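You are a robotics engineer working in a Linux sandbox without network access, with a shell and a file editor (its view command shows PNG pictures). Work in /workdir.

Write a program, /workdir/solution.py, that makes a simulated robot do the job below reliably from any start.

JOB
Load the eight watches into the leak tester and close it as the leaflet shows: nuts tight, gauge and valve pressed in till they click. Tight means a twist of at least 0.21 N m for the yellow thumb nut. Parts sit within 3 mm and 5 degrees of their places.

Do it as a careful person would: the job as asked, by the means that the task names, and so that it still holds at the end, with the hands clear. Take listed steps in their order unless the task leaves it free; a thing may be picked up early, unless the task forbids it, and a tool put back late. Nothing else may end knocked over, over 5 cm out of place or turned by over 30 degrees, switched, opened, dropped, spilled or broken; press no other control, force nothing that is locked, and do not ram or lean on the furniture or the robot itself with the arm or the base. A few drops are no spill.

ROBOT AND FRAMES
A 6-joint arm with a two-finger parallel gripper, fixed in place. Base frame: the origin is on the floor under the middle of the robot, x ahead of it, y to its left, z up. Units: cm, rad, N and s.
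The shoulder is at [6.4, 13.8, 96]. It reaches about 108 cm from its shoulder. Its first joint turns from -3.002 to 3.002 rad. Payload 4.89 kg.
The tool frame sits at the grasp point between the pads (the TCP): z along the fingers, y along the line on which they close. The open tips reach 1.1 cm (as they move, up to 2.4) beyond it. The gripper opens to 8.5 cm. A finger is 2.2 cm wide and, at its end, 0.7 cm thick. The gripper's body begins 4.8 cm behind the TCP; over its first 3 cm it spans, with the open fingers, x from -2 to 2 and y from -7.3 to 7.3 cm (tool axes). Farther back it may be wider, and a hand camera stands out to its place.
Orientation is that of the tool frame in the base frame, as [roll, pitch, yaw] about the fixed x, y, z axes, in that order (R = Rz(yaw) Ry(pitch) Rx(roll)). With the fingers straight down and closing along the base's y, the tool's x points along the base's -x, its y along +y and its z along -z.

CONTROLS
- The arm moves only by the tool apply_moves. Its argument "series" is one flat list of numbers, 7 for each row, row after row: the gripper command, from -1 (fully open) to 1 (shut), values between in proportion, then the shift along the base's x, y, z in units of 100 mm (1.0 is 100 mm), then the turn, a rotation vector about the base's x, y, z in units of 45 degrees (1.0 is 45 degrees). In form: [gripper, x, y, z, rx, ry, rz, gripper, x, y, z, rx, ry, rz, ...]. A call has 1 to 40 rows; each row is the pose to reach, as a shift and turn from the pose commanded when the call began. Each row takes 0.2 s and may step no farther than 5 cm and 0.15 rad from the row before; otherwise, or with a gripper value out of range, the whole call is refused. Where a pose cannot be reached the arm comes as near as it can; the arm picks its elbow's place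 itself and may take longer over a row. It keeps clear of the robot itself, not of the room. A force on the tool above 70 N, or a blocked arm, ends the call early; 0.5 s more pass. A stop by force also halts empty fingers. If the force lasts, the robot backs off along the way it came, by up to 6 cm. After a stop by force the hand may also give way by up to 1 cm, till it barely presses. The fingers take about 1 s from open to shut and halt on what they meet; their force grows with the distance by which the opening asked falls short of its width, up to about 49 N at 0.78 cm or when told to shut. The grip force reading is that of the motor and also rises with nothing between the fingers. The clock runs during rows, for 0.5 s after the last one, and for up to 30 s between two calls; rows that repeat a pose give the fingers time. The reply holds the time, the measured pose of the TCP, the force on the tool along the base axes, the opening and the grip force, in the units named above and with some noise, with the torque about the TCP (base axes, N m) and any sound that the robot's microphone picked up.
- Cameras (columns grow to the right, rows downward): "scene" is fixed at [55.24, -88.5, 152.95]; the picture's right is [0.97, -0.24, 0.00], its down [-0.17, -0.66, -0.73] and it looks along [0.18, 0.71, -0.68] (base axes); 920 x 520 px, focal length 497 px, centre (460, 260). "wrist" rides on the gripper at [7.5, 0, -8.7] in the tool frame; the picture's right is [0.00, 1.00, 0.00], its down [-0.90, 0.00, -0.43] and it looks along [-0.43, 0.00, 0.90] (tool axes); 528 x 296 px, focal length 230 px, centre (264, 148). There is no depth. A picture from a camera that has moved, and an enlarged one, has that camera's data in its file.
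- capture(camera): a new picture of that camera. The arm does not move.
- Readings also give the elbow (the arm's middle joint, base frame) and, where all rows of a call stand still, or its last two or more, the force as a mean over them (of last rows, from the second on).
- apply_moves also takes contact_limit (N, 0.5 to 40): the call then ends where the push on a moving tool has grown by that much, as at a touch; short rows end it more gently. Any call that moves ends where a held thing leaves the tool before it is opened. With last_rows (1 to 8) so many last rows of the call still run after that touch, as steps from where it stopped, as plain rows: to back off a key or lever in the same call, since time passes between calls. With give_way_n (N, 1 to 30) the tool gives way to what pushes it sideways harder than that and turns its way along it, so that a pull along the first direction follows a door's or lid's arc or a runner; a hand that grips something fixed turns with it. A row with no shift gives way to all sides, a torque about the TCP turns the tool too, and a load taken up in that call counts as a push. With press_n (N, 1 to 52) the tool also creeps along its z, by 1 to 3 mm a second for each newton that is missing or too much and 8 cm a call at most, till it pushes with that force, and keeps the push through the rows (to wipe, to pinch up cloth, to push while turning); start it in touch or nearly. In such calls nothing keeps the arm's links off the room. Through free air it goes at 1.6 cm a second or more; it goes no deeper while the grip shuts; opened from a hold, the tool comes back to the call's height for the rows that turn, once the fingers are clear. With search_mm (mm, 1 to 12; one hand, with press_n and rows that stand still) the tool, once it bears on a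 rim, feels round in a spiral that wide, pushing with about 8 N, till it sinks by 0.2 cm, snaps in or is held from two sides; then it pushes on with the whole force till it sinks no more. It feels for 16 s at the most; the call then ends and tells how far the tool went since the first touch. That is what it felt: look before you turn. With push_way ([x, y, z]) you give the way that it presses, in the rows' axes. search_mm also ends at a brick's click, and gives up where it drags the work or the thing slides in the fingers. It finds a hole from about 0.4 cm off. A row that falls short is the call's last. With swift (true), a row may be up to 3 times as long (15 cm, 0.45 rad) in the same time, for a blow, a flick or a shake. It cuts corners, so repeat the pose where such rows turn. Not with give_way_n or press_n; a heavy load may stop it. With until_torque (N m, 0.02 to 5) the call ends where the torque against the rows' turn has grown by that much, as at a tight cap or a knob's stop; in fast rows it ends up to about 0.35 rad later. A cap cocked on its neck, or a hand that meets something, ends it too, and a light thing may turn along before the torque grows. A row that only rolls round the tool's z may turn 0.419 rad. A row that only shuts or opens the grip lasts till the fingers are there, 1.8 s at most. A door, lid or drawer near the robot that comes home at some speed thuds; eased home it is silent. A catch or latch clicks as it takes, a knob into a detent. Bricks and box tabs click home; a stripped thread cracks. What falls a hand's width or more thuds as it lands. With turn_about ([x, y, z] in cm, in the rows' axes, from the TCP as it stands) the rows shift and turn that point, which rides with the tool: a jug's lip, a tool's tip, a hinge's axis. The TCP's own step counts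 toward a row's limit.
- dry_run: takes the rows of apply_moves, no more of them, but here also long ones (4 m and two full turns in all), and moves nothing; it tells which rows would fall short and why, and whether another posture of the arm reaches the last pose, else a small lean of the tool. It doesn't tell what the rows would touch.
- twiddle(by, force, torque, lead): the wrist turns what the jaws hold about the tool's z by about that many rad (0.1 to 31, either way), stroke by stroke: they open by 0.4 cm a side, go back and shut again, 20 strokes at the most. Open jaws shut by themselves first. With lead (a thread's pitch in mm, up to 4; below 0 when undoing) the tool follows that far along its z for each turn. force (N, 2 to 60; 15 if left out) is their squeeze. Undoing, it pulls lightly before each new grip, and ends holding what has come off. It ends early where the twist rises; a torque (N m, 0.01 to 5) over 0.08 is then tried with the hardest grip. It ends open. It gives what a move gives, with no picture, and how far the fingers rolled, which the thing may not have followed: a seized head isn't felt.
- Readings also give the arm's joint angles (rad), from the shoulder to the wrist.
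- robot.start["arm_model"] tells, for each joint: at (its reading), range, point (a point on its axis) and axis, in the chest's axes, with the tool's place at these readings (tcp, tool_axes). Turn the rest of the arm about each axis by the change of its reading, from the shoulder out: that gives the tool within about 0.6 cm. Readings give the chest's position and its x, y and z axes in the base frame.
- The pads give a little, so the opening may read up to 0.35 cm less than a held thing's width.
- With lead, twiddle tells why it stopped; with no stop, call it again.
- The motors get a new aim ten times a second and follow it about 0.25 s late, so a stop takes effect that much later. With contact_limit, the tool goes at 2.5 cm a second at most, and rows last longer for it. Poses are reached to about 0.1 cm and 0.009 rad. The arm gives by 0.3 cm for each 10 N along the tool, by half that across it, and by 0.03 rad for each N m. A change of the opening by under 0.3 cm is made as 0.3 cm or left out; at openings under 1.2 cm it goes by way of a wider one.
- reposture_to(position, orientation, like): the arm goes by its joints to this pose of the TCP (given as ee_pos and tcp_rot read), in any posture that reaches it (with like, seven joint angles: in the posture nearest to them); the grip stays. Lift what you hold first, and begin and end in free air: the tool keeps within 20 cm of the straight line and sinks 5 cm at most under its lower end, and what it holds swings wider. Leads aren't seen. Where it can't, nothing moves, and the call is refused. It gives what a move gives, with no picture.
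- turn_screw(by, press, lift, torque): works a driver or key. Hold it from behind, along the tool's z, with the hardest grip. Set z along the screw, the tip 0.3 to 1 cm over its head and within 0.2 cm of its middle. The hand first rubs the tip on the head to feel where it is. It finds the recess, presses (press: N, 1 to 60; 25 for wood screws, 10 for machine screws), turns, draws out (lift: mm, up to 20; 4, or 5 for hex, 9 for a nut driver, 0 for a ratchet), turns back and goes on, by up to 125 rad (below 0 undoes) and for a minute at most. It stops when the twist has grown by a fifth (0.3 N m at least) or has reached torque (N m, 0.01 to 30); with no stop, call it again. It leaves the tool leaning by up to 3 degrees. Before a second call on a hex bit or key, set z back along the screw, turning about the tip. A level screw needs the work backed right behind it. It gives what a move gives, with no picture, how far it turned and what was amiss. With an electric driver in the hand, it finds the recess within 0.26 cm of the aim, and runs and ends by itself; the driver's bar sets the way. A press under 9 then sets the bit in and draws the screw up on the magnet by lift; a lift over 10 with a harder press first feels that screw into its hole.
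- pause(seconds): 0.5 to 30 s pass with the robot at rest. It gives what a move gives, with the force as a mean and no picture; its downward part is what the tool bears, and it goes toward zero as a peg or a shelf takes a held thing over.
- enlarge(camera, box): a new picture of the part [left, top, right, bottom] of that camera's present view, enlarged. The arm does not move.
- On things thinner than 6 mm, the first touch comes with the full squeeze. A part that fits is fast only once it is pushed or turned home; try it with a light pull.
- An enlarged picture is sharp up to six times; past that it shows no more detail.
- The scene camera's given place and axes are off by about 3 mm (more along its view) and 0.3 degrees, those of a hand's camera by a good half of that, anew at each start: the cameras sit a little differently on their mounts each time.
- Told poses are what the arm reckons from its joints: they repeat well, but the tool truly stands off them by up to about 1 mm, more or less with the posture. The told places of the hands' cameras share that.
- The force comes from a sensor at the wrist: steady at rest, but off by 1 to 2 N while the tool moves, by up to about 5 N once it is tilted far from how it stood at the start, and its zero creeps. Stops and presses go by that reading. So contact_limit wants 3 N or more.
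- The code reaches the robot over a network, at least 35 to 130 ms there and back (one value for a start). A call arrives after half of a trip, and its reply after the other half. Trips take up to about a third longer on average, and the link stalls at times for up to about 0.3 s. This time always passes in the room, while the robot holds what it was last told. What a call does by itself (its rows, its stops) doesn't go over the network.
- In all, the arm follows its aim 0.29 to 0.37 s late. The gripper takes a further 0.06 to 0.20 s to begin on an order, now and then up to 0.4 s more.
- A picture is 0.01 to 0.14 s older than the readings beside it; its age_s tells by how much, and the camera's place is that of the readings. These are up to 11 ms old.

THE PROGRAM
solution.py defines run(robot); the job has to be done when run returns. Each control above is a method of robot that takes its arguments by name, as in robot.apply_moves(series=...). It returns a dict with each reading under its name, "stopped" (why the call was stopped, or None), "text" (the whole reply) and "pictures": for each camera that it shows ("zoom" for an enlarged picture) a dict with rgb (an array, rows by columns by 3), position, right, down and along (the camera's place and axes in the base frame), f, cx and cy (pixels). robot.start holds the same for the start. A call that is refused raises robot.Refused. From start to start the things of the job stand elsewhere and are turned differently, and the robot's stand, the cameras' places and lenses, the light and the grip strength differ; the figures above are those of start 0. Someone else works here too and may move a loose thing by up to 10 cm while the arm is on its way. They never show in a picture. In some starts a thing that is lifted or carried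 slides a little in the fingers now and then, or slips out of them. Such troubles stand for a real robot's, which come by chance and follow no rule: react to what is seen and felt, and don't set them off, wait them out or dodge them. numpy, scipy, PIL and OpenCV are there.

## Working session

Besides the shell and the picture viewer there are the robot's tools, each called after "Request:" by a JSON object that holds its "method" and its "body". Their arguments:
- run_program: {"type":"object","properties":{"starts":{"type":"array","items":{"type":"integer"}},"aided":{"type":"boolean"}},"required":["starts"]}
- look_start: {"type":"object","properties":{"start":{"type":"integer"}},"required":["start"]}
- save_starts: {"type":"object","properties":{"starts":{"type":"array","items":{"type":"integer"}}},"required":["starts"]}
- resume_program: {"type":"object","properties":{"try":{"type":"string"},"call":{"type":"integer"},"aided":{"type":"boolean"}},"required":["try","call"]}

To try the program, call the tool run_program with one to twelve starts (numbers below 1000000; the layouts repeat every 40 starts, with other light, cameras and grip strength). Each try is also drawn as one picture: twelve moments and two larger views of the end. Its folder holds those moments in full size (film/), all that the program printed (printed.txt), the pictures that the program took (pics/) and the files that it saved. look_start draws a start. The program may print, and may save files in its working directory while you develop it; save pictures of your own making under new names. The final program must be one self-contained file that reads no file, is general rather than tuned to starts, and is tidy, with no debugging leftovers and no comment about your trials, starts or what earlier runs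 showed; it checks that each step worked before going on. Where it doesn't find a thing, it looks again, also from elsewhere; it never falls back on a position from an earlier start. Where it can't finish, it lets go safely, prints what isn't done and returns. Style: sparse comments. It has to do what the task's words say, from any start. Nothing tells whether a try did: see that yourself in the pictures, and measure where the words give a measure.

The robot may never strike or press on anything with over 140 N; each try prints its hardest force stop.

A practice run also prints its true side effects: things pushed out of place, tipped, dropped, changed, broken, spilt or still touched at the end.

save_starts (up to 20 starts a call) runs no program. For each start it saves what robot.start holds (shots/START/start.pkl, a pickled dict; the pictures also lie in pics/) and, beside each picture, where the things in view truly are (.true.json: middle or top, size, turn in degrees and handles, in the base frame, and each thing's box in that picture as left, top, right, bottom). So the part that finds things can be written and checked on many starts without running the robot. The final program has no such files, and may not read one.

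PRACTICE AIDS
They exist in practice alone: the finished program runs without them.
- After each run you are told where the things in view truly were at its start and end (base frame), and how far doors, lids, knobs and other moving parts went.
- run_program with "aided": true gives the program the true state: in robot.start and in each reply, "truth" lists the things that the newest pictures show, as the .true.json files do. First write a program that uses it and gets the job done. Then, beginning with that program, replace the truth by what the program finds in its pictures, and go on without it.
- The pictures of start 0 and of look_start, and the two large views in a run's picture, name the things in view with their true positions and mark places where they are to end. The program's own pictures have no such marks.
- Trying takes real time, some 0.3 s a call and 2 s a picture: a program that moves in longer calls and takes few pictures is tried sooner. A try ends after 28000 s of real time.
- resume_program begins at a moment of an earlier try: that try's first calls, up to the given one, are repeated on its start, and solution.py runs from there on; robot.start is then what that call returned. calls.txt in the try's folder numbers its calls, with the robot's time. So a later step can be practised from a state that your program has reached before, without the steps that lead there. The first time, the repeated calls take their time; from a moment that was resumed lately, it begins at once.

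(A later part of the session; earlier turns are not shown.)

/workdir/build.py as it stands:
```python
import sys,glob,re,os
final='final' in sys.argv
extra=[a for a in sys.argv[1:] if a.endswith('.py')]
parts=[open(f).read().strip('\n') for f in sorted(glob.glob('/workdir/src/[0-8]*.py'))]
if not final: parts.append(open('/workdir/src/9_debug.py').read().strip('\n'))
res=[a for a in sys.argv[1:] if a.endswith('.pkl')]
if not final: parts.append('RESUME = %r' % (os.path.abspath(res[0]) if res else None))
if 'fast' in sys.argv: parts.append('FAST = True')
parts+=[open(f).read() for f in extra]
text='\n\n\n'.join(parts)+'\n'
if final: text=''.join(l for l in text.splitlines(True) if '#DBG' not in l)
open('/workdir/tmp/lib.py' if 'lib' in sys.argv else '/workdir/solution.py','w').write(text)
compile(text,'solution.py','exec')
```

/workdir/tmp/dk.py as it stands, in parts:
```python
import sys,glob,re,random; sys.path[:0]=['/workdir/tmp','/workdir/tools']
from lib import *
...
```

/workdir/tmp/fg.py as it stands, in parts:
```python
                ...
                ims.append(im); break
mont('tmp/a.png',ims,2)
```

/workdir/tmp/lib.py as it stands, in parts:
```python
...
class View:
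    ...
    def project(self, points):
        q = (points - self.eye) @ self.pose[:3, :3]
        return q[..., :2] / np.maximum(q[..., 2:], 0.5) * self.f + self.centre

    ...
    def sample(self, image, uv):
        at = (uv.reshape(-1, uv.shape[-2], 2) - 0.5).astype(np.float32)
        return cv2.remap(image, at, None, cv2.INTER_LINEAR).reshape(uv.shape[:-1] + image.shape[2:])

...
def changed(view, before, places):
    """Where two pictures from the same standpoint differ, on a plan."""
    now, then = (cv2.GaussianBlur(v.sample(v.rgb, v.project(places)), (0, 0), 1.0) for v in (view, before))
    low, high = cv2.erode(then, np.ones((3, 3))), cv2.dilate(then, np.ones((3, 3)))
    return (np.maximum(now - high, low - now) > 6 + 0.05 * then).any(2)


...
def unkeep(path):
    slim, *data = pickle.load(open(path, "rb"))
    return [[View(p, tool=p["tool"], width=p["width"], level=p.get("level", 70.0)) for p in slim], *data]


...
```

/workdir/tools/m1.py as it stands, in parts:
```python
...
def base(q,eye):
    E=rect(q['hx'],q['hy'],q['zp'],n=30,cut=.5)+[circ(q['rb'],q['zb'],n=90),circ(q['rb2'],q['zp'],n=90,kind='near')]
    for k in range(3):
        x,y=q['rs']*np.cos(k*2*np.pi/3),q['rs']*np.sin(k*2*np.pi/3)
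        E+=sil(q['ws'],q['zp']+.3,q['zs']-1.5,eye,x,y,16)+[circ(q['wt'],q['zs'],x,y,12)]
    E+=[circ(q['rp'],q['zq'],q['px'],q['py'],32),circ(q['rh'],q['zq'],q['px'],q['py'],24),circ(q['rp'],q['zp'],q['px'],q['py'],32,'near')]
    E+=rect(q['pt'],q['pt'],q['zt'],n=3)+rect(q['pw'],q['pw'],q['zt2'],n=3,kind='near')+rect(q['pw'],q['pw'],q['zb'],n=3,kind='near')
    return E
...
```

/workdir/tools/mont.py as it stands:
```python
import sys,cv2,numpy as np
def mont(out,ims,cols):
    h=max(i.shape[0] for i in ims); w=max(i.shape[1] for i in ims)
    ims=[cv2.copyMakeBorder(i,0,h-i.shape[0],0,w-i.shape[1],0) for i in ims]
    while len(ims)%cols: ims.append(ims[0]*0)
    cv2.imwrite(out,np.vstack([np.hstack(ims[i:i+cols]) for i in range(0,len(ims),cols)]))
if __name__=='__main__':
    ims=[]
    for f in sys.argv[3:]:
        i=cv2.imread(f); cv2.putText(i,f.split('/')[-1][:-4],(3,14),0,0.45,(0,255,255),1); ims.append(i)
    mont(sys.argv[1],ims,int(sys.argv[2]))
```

```bash
cd /workdir && grep -m1 -B8 -A14 "^STUCK" runs/017_start8/log.txt | cut -c1-200; cat > tools/top.py <<'EOF'
import sys; sys.path[:0]=['/workdir/tmp','/workdir/tools']
from lib import *
from mont import mont
ims=[]
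for f in sys.argv[1:]:
    (v,r),kind,base=unkeep(f)
    steps=np.arange(-15.0,15.0,0.12); places=np.dstack(np.meshgrid(steps,steps,[3.0],indexing="ij"))+base[:3,3]
    m=changed(v,r,places)
    for w in (r,v): ims.append(np.ascontiguousarray(np.clip(w.sample(w.rgb,w.project(places)),0,255).astype(np.uint8)[...,::-1]))
    ims.append(np.dstack([np.clip(m*255,0,255)]*3).astype(np.uint8))
mont('tmp/a.png',ims,6)
EOF
python3 build.py lib; python3 tools/top.py runs/017*/k*_top_*
```

```text
gripped watch[79.51 -31.36 73.99 y25.5 t0.2] s0.93 c0.94 n86 free [0.01 -0.00 0.01 y0.0 t0.1] in tool [0.04 0.02 -0.01 y-0.1 t0.3]
crown 43.9 side 1
  move 22 {} [ 77.79 -18.2   89.14] [77.79, -18.14, 89.15] [-0.3, -0.7, -1.5] 3.88 None 
  move 12 {} [ 77.18 -13.55  80.95] [77.23, -13.6, 81.07] [0.2, -0.2, 3.7] 3.88 None 
in hand watch[77.18 -13.58 78.63 y-179.7 t0.1] s0.93 c1.00 n86 same 0.93 of 0.93 change [0.01 -0.00 0.01 y-0.1 t0.1] 
  move 2 {} [ 77.18 -13.55  80.55] [77.25, -13.59, 81.02] [-0.2, -1.7, 11.4] 3.88 None 
  move 5 {'contact_limit': 6.0} [ 77.18 -13.55  79.05] [77.24, -13.56, 80.92] [-0.2, -1.1, 3.2] 3.88 stopped in row 3: the force on the tool changed by as much as was aske 
lowered [-0.06 0.03 1.27 y-0.3 t0.4] [-0.2, -1.1, 3.2]
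STUCK watch 1.2719754205245266
  move 2 {} [ 77.18 -13.55  80.95] [77.16, -13.47, 81.0] [0.1, -1.1, 3.2] 3.88 None 
  move 4 {} [ 77.18 -13.55  80.95] [77.09, -13.46, 80.97] [-0.8, -0.9, 2.3] 3.88 None 
in hand watch[77.01 -13.44 78.60 y-179.4 t1.3] s0.98 c1.00 n86 same 0.67 of 0.93 change [0.00 0.01 0.08 y-0.2 t2.2] SLID
  move 16 {} [ 74.1  -32.07  89.71] [74.07, -32.06, 89.65] [-0.6, -0.3, -0.9] 3.88 None 
in hand watch[73.96 -31.98 87.27 y-179.4 t0.5] s0.99 c1.00 n86 same 0.99 of 0.93 change [-0.01 -0.00 -0.02 y0.0 t0.1] 
  move 9 {} [ 74.1  -32.07  78.85] [74.11, -32.05, 78.8] [-1.1, -0.6, 0.1] 3.88 None 
  move 2 {} [ 74.1  -32.07  78.35] [74.11, -32.08, 78.34] [-0.3, -0.8, 0.0] 3.88 None 
  move 7 {'contact_limit': 4.0} [ 74.1  -32.07  75.75] [74.09, -32.08, 76.39] [-0.8, -0.2, 0.6] 3.88 stopped in row 7: the force on the tool changed by as much as was aske 
lowered [-0.00 0.00 0.04 y-0.0 t0.4] [-0.8, -0.2, 0.6]
  move 3 {} [ 74.1  -32.07  76.39] [74.09, -32.08, 76.39] [-1.0, -0.5, -0.2] 5.08 None 
  move 6 {} [ 74.1  -32.07  89.71] [74.12, -32.09, 89.72] [-0.2, -0.5, -0.8] 5.08 None 

plan watch[74.00 -32.00 73.97 y-179.4 t0.0] s0.00 c0.00 n0 final tool [74.00 -32.00 76.44 y-179.4 t180.0] cost 0.67 0.8 goal [77.14 -13.53 77.18 y-179.9 t0.1]
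  move 3 {} [ 74.  -32.   89.7] [73.98, -32.0, 89.69] [-0.6, -0.7, -0.2] 5.08 None 
```

View /workdir/tmp/a.png

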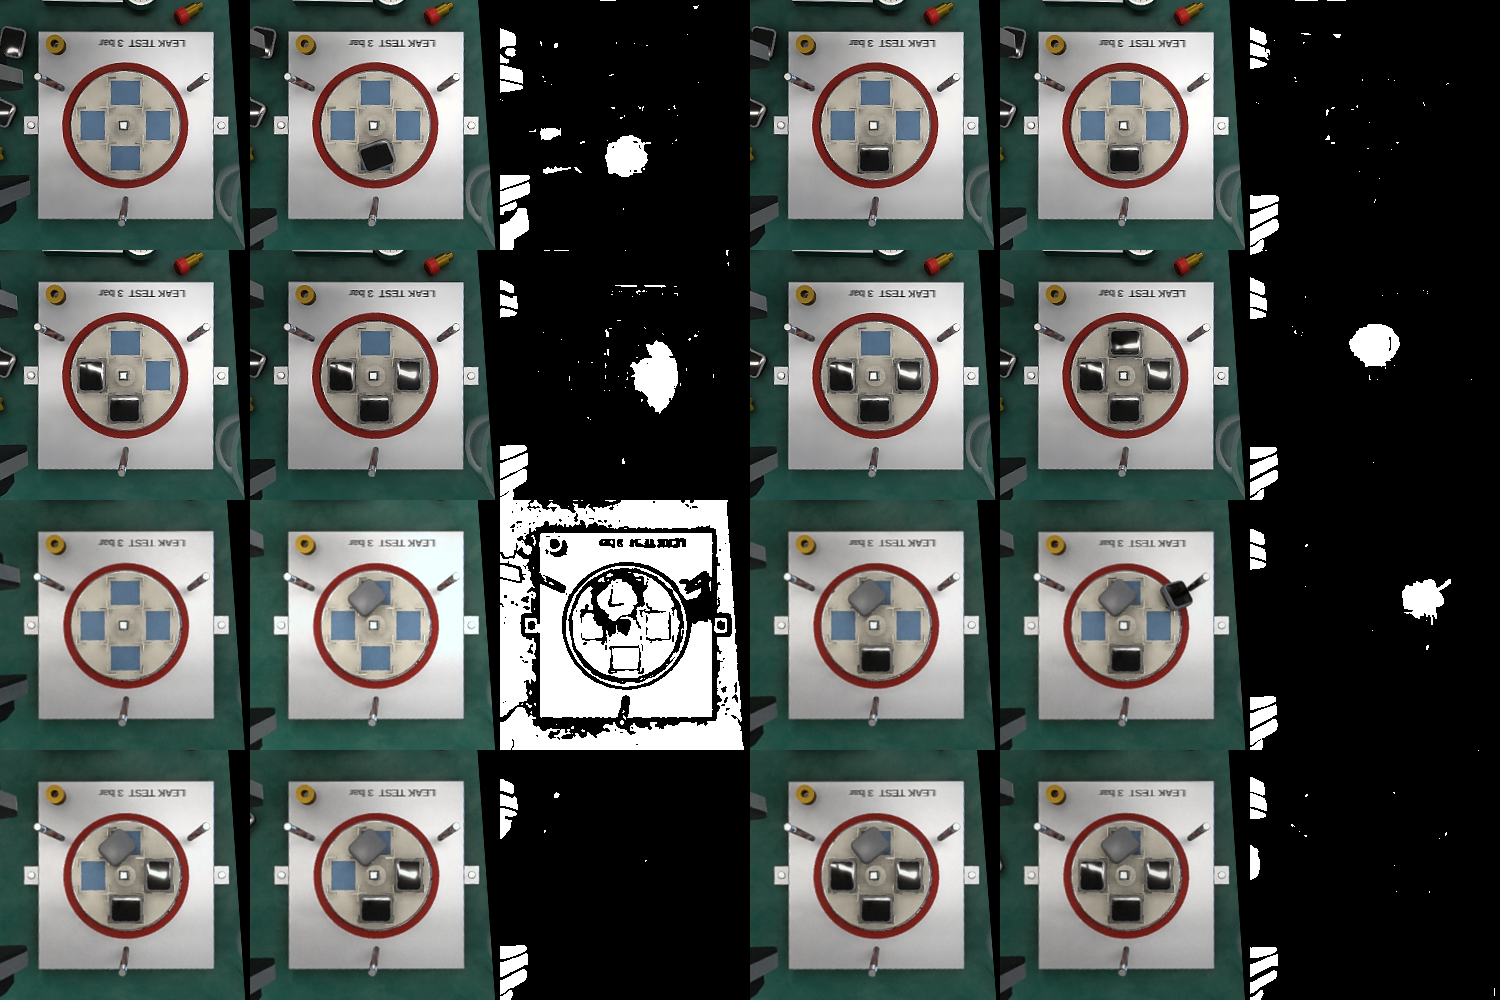

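```bash
cd /workdir && wc -l src/*.py && cat build.py && cat src/0_head.py src/1_shapes.py
```

```text
    93 src/0_head.py
   337 src/1_shapes.py
   406 src/2_vision.py
   137 src/3_arm.py
   225 src/4_bench.py
   244 src/5_plan.py
   210 src/6_hand.py
   137 src/7_scout.py
   360 src/8_job.py
    89 src/9_debug.py
  2238 total
import sys,glob,re,os
final='final' in sys.argv
extra=[a for a in sys.argv[1:] if a.endswith('.py')]
parts=[open(f).read().strip('\n') for f in sorted(glob.glob('/workdir/src/[0-8]*.py'))]
if not final: parts.append(open('/workdir/src/9_debug.py').read().strip('\n'))
res=[a for a in sys.argv[1:] if a.endswith('.pkl')]
if not final: parts.append('RESUME = %r' % (os.path.abspath(res[0]) if res else None))
if 'fast' in sys.argv: parts.append('FAST = True')
parts+=[open(f).read() for f in extra]
text='\n\n\n'.join(parts)+'\n'
if final: text=''.join(l for l in text.splitlines(True) if '#DBG' not in l)
open('/workdir/tmp/lib.py' if 'lib' in sys.argv else '/workdir/solution.py','w').write(text)
compile(text,'solution.py','exec')
"""Loads eight watches into the leak tester and closes it. Units: cm, rad, N."""
from collections import Counter
from contextlib import suppress
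from itertools import chain, islice, product

import cv2
import numpy as np
from scipy.spatial import cKDTree
from scipy.spatial.transform import Rotation

PI = np.pi
UP = np.array([0.0, 0.0, 1.0])
HALF_TURN = np.diag([-1.0, -1.0, 1.0, 1.0])
BENCH = 74.0


class Trouble(Exception):
    """A step that cannot be finished."""


class Setback(Trouble):
    """A mishap after which a step may be tried again."""


class Slipped(Trouble):
    """The held part has left the fingers."""


def unit(v):
    v = np.asarray(v, float)
    return v / (np.linalg.norm(v, axis=-1, keepdims=True) + 1e-12)


def wrap(angle, period=2 * PI):
    return (angle + period / 2) % period - period / 2


def heading(angle):
    return np.stack([np.cos(angle), np.sin(angle), 0 * angle], -1)


def bearing(v):
    return np.arctan2(v[1], v[0])


def turned(rotvec):
    return Rotation.from_rotvec(rotvec).as_matrix()


def rotvec(R):
    return Rotation.from_matrix(R).as_rotvec()


def frame(p=(0, 0, 0), R=None, yaw=0.0):
    T = np.eye(4)
    T[:3, :3] = turned(UP * yaw) if R is None else R
    T[:3, 3] = p
    return T


def inverse(T):
    return frame(-T[:3, :3].T @ T[:3, 3], T[:3, :3].T)


def carry(T, points):
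    return np.asarray(points, float) @ T[:3, :3].T + T[:3, 3]


def shifted(T, step):
    return frame(T[:3, 3] + step, T[:3, :3])


def about(pivot, turn):
    """The motion that turns things about a point."""
    R = turned(turn)
    return frame(pivot - R @ pivot, R)


def yaw_of(T):
    return bearing(T[:3, 0])


def tilt_of(T):
    return np.arccos(np.clip(T[2, 2], -1, 1))


def apart(A, B):
    return np.linalg.norm(A[:2, 3] - B[:2, 3])


def pointing(yaw, lean=0.0):
    """Fingers down and leaning toward yaw, with the camera behind them."""
    return turned(UP * yaw) @ turned([0, -lean, 0]) @ np.diag([-1.0, 1.0, -1.0])
QUADRANTS = ((1, 1), (-1, 1), (-1, -1), (1, -1))


class Shape:
    """A part's edges, round sides, solid cores and colours, with z up from its foot."""

    def __init__(self, radius, height, period=None):
        self.radius, self.height, self.period = radius, height, period
        self.edges = np.zeros((0, 4, 3))
        self.rods, self.cores, self.paint, self.pieces = [], [], [], []
        self.cloud, self.hull, self.skin = np.zeros((0, 3)), np.zeros((0, 3)), None

    def add(self, P, T, face, other):
        rows = np.stack(np.broadcast_arrays(P, unit(T), unit(face), unit(other)), 1)
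        self.edges = np.concatenate([self.edges, rows])

    def outline(self, P, T, kind):
        """Adds a counter-clockwise, level curve; kind tells which faces meet in it."""
        out = np.cross(T, UP)
        faces = {"top": (UP, out), "hole": (UP, -out), "mark": (UP, UP), "bottom": (-UP, out),
                 "foot": (out, out), "inner": (-out, -out), "under": (-UP, -out), "clear": (UP, -UP)}[kind]
        self.add(P, T, *faces)

    def circle(self, r, z, kind, at=(0, 0), n=32):
        a = (np.arange(n) + 0.5) * 2 * PI / n
        self.outline(heading(a) * r + [at[0], at[1], z], heading(a + PI / 2), kind)

    def line(self, a, b, kind, n, yaw=0.0):
        a, b = carry(frame(yaw=yaw), [a, b])
        self.outline(a + np.outer((np.arange(n) + 0.5) / n, b - a), np.tile(b - a, (n, 1)), kind)

    def box(self, hx, hy, z, kind, n, x=0.0, corner=0.0, rounded=False, yaw=0.0):
        for k, (sx, sy) in enumerate(QUADRANTS):
            mid = np.array([x + sx * (hx - corner), sy * (hy - corner), z])
            out = heading(k * PI / 2)
            span = 2 * ((hy, hx)[k % 2] - corner) * heading((k + 1) * PI / 2)
            self.line(mid + corner * out - span, mid + corner * out, kind, n, yaw)
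            if rounded:
                a = (k + np.array([0.2, 0.5, 0.8])) * PI / 2
                self.outline(mid + corner * heading(a), heading(a + PI / 2), kind)

    def rod(self, r, z0, z1, at=(0, 0), n=6, solid=True):
        self.cores.append((at[0], at[1], r, z0, z1))
        if solid:
            self.solid(heading(np.linspace(0, 2 * PI, int(11 * r) + 5))[:, :2] * r + at[:2], z0, z1)
        if n:
            self.rods.append((np.array([at[0], at[1], 0.0]), r, z0 + (z1 - z0) * np.linspace(0.1, 0.9, n)))

    def solid(self, rim, z0, z1, hollow=False):
        """A convex prism for the hand to keep clear of."""
        layers = [np.column_stack([rim, np.full(len(rim), z)]) for z in np.linspace(z0, z1, int((z1 - z0) / 0.7) + 2)]
        middle = layers[-1].mean(0)
        self.pieces.append(np.vstack([layers[0], layers[-1]]))
        self.hull = np.vstack([self.hull, self.pieces[-1][::3]])
        if not hollow:
            shares = np.arange(0.0, 1.0, 0.8 / np.linalg.norm(layers[-1] - middle, axis=1).max())
            layers += [middle + k * (layers[-1] - middle)[::max(1, int(0.9 / (k + 0.05)))] for k in shares]
        self.cloud = np.vstack([self.cloud] + layers)

    def slab(self, hx, hy, z0, z1, at=(0, 0)):
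        corners = np.array([(hx, hy), (-hx, hy), (-hx, -hy), (hx, -hy), (hx, hy)]) + at
        sides = [np.linspace(a, b, int(np.linalg.norm(b - a) / 0.6) + 2)[1:] for a, b in zip(corners, corners[1:])]
        self.solid(np.vstack(sides), z0, z1)

    def colour(self, name, r, z, n=12, start=0.0, face=1):
        """Coloured spots on a face that looks up (1), outward (0) or down (-1)."""
        out = heading(start + np.arange(n) * 2 * PI / n)
        self.paint.append((name, out * r + UP * z, out * (face == 0) + UP * face))

    def middle(self, T):
        return carry(T, UP * self.height / 2)

    def facing(self, eye):
        """Points and tangents of the edges that face an eye in the part's frame."""
        P, T, face, other = self.edges.transpose(1, 0, 2)
        sight = unit(eye - P)
        seen = np.maximum((sight * face).sum(1), (sight * other).sum(1)) > 0.12
        points, tangents = [P[seen]], [T[seen]]
        for centre, r, heights in self.rods:
            away = np.linalg.norm((eye - centre)[:2])
            if away > max(1.5 * r, 0.2 * abs(eye[2] - heights[0])):
                for side in (1, -1):
                    rim = centre + r * heading(bearing(eye - centre) + side * np.arccos(r / away))
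                    points.append(rim + np.outer(heights, UP))
                    tangents.append(np.tile(UP, (len(heights), 1)))
        return np.concatenate(points), np.concatenate(tangents)

    def silhouette(self, eye, n=48):
        """Points and tangents around a rounded, convex body."""
        sight = unit(eye - UP * self.height / 2)
        across = unit(np.cross(sight, [0.61, 0.78, 0.1]))
        rays = self.skin - eye
        flat = rays @ np.column_stack([across, np.cross(sight, across)]) / (rays @ sight)[:, None] * 1e3
        order = cv2.convexHull(flat.astype(np.float32), returnPoints=False)[:, 0]
        order = np.append(order, order[0])
        length = np.append(0, np.cumsum(np.linalg.norm(np.diff(flat[order], axis=0), axis=1)))
        P = np.column_stack([np.interp(np.arange(3 * n) * length[-1] / (3 * n), length, c) for c in self.skin[order].T])
        return P[1::3], unit(P[2::3] - P[::3])

    def hides(self, points, eye, grow):
        """Which points (in the part's frame) lie behind its cores."""
        if not self.cores:
            return np.zeros(len(points), bool)
        x, y, r, z0, z1 = np.array(self.cores).T
        d = eye - points
        ox, oy, oz = points[:, :1] - x, points[:, 1:2] - y, points[:, 2:]
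        a = d[:, :1] ** 2 + d[:, 1:2] ** 2 + 1e-9
        b = ox * d[:, :1] + oy * d[:, 1:2]
        root = np.sqrt(np.maximum(b * b - a * (ox * ox + oy * oy - (r + grow) ** 2), 0))
        ta, tb = (z0 - grow - oz) / (d[:, 2:] + 1e-9), (z1 + grow - oz) / (d[:, 2:] + 1e-9)
        enter = np.maximum(np.maximum((-b - root) / a, np.minimum(ta, tb)), 0)
        leave = np.minimum(np.minimum((root - b) / a, np.maximum(ta, tb)), 1)
        return (leave > enter + 1e-6).any(1)


STUDS = heading(np.arange(3) * 2 * PI / 3) * 9.2
PORT = np.array([-9.8, -8.5, 3.0])
PLATE_TOP, BOSS_TOP, POST_TOP, STUD_TOP = 1.6, 2.8, 8.3, 11.3
POCKET, DISC_PLATE = 3.9, 0.4


def base_shape():
    s = Shape(16.0, STUD_TOP, 2 * PI)
    s.box(11.66, 10.9, 1.56, "top", 20, corner=0.5)
    s.slab(11.7, 11.0, 0, PLATE_TOP)
    for y in (-12.0, 12.0):
        s.slab(1.2, 1.1, 0, 0.6, (0, y))
    s.circle(6.51, BOSS_TOP, "top", n=64)
    s.circle(6.69, PLATE_TOP, "foot", n=64)
    s.rod(6.5, PLATE_TOP, BOSS_TOP, n=0)
    for stud in STUDS:
        s.rod(0.395, PLATE_TOP, 10.0, stud, n=10)
        s.rod(0.38, 10.0, STUD_TOP - 0.1, stud, n=0)
        s.circle(0.31, STUD_TOP, "mark", stud, n=8)
    s.circle(1.1, PORT[2], "top", PORT, n=20)
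    s.circle(0.49, PORT[2], "hole", PORT, n=12)
    s.circle(1.1, PLATE_TOP, "foot", PORT, n=20)
    s.rod(1.1, PLATE_TOP, PORT[2], PORT, n=2)
    s.box(0.3, 0.3, POST_TOP, "mark", 2)
    s.box(0.49, 0.49, BOSS_TOP, "foot", 2)
    s.rod(0.49, BOSS_TOP, 8.0, n=0)
    return s


def tube_shape(outer, inner, height, colour, n):
    s = Shape(outer, height)
    s.circle(outer, height, "top", n=n)
    s.circle(inner, height, "hole", n=n)
    if colour:
        s.circle(outer, 0, "bottom", n=n)
        s.colour(colour, (outer + inner) / 2, height, n=n // 2)
    return s


def ring_shape():
    s = tube_shape(7.75, 6.81, 0.5, "red", 72)
    s.circle(6.81, 0, "inner", n=72)
    for a in np.arange(48) * PI / 24:
        s.rod(0.45, 0, 0.5, heading(a) * 7.28, n=0)
    return s


def barrel_shape():
    s = tube_shape(7.45, 6.84, 7.0, None, 90)
    s.circle(7.45, 0, "clear", n=40)
    s.circle(6.84, 0, "clear", n=40)
    s.rod(7.45, 0, 7.0, n=8, solid=False)
    s.solid(heading(np.arange(80) * PI / 40)[:, :2] * 7.3, 0, 7.0, hollow=True)
    s.cores, s.pieces = [], []
    return s


def spacer_shape():
    s = tube_shape(1.2, 0.77, 1.2, "orange", 32)
    s.circle(0.77, 0, "under")
    s.rod(1.2, 0, 1.2, n=6)
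    s.colour("orange", 1.2, 0.6, face=0)
    return s


def disc_shape():
    s = Shape(6.4, 1.6, PI / 2)
    s.circle(6.4, 0.38, "top", n=64)
    s.circle(1.2, 1.58, "top", n=20)
    s.box(0.55, 0.55, 1.58, "hole", 4)
    s.rod(6.4, 0, 0.38, n=0)
    s.rod(1.2, 0.38, 1.58, n=2)
    for k in range(4):
        s.box(1.45, 1.75, 0.38, "mark", 6, x=POCKET, corner=0.5, yaw=k * PI / 2)
        brackets = [(POCKET + sx * x, sy * y, 0.8) for sx, sy in QUADRANTS for x, y in ((1.8, 1.5), (1.8, 2.1), (1.2, 2.1))]
        s.cloud = np.vstack([s.cloud, carry(frame(yaw=k * PI / 2), brackets)])
    s.colour("white", 5.0, 0.38, n=4, start=PI / 4)
    return s


def watch_shape():
    s = Shape(2.3, 1.1, PI)
    s.box(1.39, 1.69, 1.06, "mark", 10, corner=0.53, rounded=True)
    arc = np.linspace(0, PI / 2, 6)
    s.skin = np.vstack([heading(arc + k * PI / 2) * (0.39 + 0.31 * np.sin(a)) + [0.94 * sx, 1.24 * sy, z]
                        for a in arc for z in (0.31 - 0.31 * np.cos(a), 0.81 + 0.31 * np.cos(a))
                        for k, (sx, sy) in enumerate(QUADRANTS)])
    for at in ((0.8, 1.1), (-0.8, 1.1), (0.8, -1.1), (-0.8, -1.1), (0.8, 0), (-0.8, 0), (0, 1.1), (0, -1.1)):
        s.rod(0.78, 0, 1.0, at, n=0, solid=False)
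    s.slab(1.6, 1.9, 0, 1.1)
    s.colour("grey", 0.9, 1.06, n=6)
    s.colour("dark", 0.9, 1.06)
    s.colour("pale", 0.9, 0.0, face=-1)
    return s


def lid_shape():
    s = Shape(10.7, 3.5, 2 * PI / 3)
    a = (np.arange(72) + 0.5) * PI / 36
    a = a[abs(wrap(a, 2 * PI / 3)) > 0.2]
    s.outline(heading(a) * 7.45 + UP * 1.27, heading(a + PI / 2), "top")
    s.circle(1.5, 3.48, "top", n=24)
    s.circle(0.49, 3.48, "hole", n=12)
    s.rod(7.45, 0.5, 1.27, n=0)
    s.rod(6.7, 0, 0.5, n=0)
    s.rod(1.5, 1.27, 3.48, n=4)
    for stud in STUDS:
        corners = [(7.6, -1.29, 1.26), (10.59, -1.29, 1.26), (10.59, 1.29, 1.26), (7.6, 1.29, 1.26)]
        for k in range(3):
            s.line(corners[k], corners[k + 1], "top", 7, yaw=bearing(stud))
        s.circle(0.49, 1.26, "hole", stud, n=14)
        s.rod(1.29, 0.5, 1.26, stud, n=0)
    s.colour("blue", 5.0, 1.27)
    s.colour("blue", 8.1, 1.27, n=3)
    return s


def nut_shape():
    s = Shape(1.52, 1.88, 2 * PI / 7)
    a = np.arange(70) * 2 * PI / 70
    P = heading(a) * (1.356 + 0.16 * np.cos(7 * a))[:, None]
    T = np.roll(P, -1, 0) - np.roll(P, 1, 0)
    s.outline(P + UP * 1.87, T, "top")
    s.outline(P[::2] + UP * 0.55, T[::2], "bottom")
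    s.circle(0.43, 1.87, "hole", n=20)
    s.circle(0.43, 0, "under", n=14)
    s.circle(0.7, 0, "bottom", n=20)
    s.rod(0.7, 0, 0.55, n=3, solid=False)
    s.rod(1.25, 0.55, 1.87, n=0, solid=False)
    s.solid(heading(np.arange(20) * PI / 10)[:, :2] * 1.5, 0, 1.88)
    s.colour("gold", 0.85, 1.87)
    s.colour("gold", 1.0, 0.55, face=-1)
    s.colour("gold", 1.25, 1.2, face=0)
    return s


def valve_shape():
    s = Shape(1.0, 3.8)
    s.rod(0.45, 0.1, 1.0, n=6)
    s.rod(0.8, 1.0, 2.6, n=10)
    s.rod(1.0, 2.6, 3.6, n=8)
    s.circle(0.42, 0.05, "bottom", n=14)
    s.circle(0.8, 1.0, "bottom", n=24)
    s.circle(1.0, 2.6, "bottom", n=28)
    s.circle(1.0, 3.6, "top", n=28)
    s.circle(0.8, 3.8, "mark", n=20)
    s.colour("red", 1.02, 3.1, face=0)
    s.colour("red", 0.4, 3.82, n=4)
    return s


def gauge_shape():
    s = Shape(2.2, 3.65)
    s.rod(0.45, 0.1, 1.0, n=6)
    s.rod(0.8, 1.0, 2.0, n=0)
    s.rod(2.19, 2.0, 3.55, n=6)
    s.circle(0.42, 0.05, "bottom", n=12)
    s.circle(2.19, 2.02, "bottom", n=40)
    s.circle(2.19, 3.55, "top", n=40)
    s.circle(1.95, 3.63, "mark", n=48)
    s.circle(0.19, 3.64, "mark", n=8)
    s.colour("grey", 1.1, 3.63)
    return s


def block_shape():
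    s = Shape(5.4, 1.8, 2 * PI)
    s.box(1.97, 4.97, 1.78, "top", 14)
    for y in (-3.2, 2.7):
        s.circle(0.54, 1.78, "hole", (0, y), n=14)
    for y in (-3.0, -1.0, 1.0, 3.0):
        s.rod(1.95, 0, 1.78, (0, y), n=0, solid=False)
    s.slab(2.0, 5.0, 0, 1.8)
    return s


def stand_shape():
    s = Shape(7.7, 1.3)
    s.rod(7.7, 0, 1.25, n=0)
    return s


SHAPES = {"base": base_shape(), "ring": ring_shape(), "disc": disc_shape(), "watch": watch_shape(),
          "spacer": spacer_shape(), "barrel": barrel_shape(), "lid": lid_shape(), "nut": nut_shape(),
          "valve": valve_shape(), "gauge": gauge_shape(), "block": block_shape(), "stand": stand_shape()}
LARGE, SMALL = ("ring", "disc", "lid", "block", "barrel"), ("nut", "spacer", "valve", "gauge", "watch")


def overturned(kind, T):
    return T @ about(UP * SHAPES[kind].height / 2, [0, PI, 0])


def displacement(kind, A, B):
    """The farthest that a point of a part moves between two poses; a round part may spin freely."""
    shape = SHAPES[kind]
    if shape.period is None:
        ends = [np.zeros(3), UP * shape.height]
        return max(np.linalg.norm(carry(A, ends) - carry(B, ends), axis=1).max(), shape.radius * np.linalg.norm((A - B)[:3, 2]))
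    return np.linalg.norm(carry(A, shape.hull) - carry(B, shape.hull), axis=1).max()


def tip_reach(width):
    """How far the fingertips stand beyond the TCP."""
    return np.sqrt(32.5 - (width / 2 - 0.6) ** 2) - 3.27


def hand_boxes(width):
    """The hand as boxes (low corner, high corner) in the tool frame."""
    w, tip = width / 2, tip_reach(width)
    wide = 6.3 + 0.12 * width
    finger = [((-1.1, w, tip - 3.8), (1.1, w + 0.72, tip)),
              ((-0.8, w + 0.7, tip - 3.8), (0.8, w + 1.4, tip - 0.55)),
              ((-1.45, max(w - 0.5, 0), tip - 6.3), (1.45, w + 3.0, tip - 3.8)),
              ((-1.9, 0.5, -9.8), (1.9, wide, tip - 6.3))]
    other = [((lo[0], -hi[1], lo[2]), (hi[0], -lo[1], hi[2])) for lo, hi in finger]
    body = [((-2.0, -2.0, -9.8), (2.0, 2.0, -4.8)), ((-3.8, -3.8, -20.0), (3.8, 3.8, -9.8)),
            ((5.7, -1.4, -12.0), (9.4, 1.4, -8.2)), ((-5.8, -5.8, -30.0), (5.8, 5.8, -19.0))]
    return np.array(finger + other + body)


def box_corners(box):
    return np.array([(x, y, z) for x in box[:, 0] for y in box[:, 1] for z in box[:, 2]])
```

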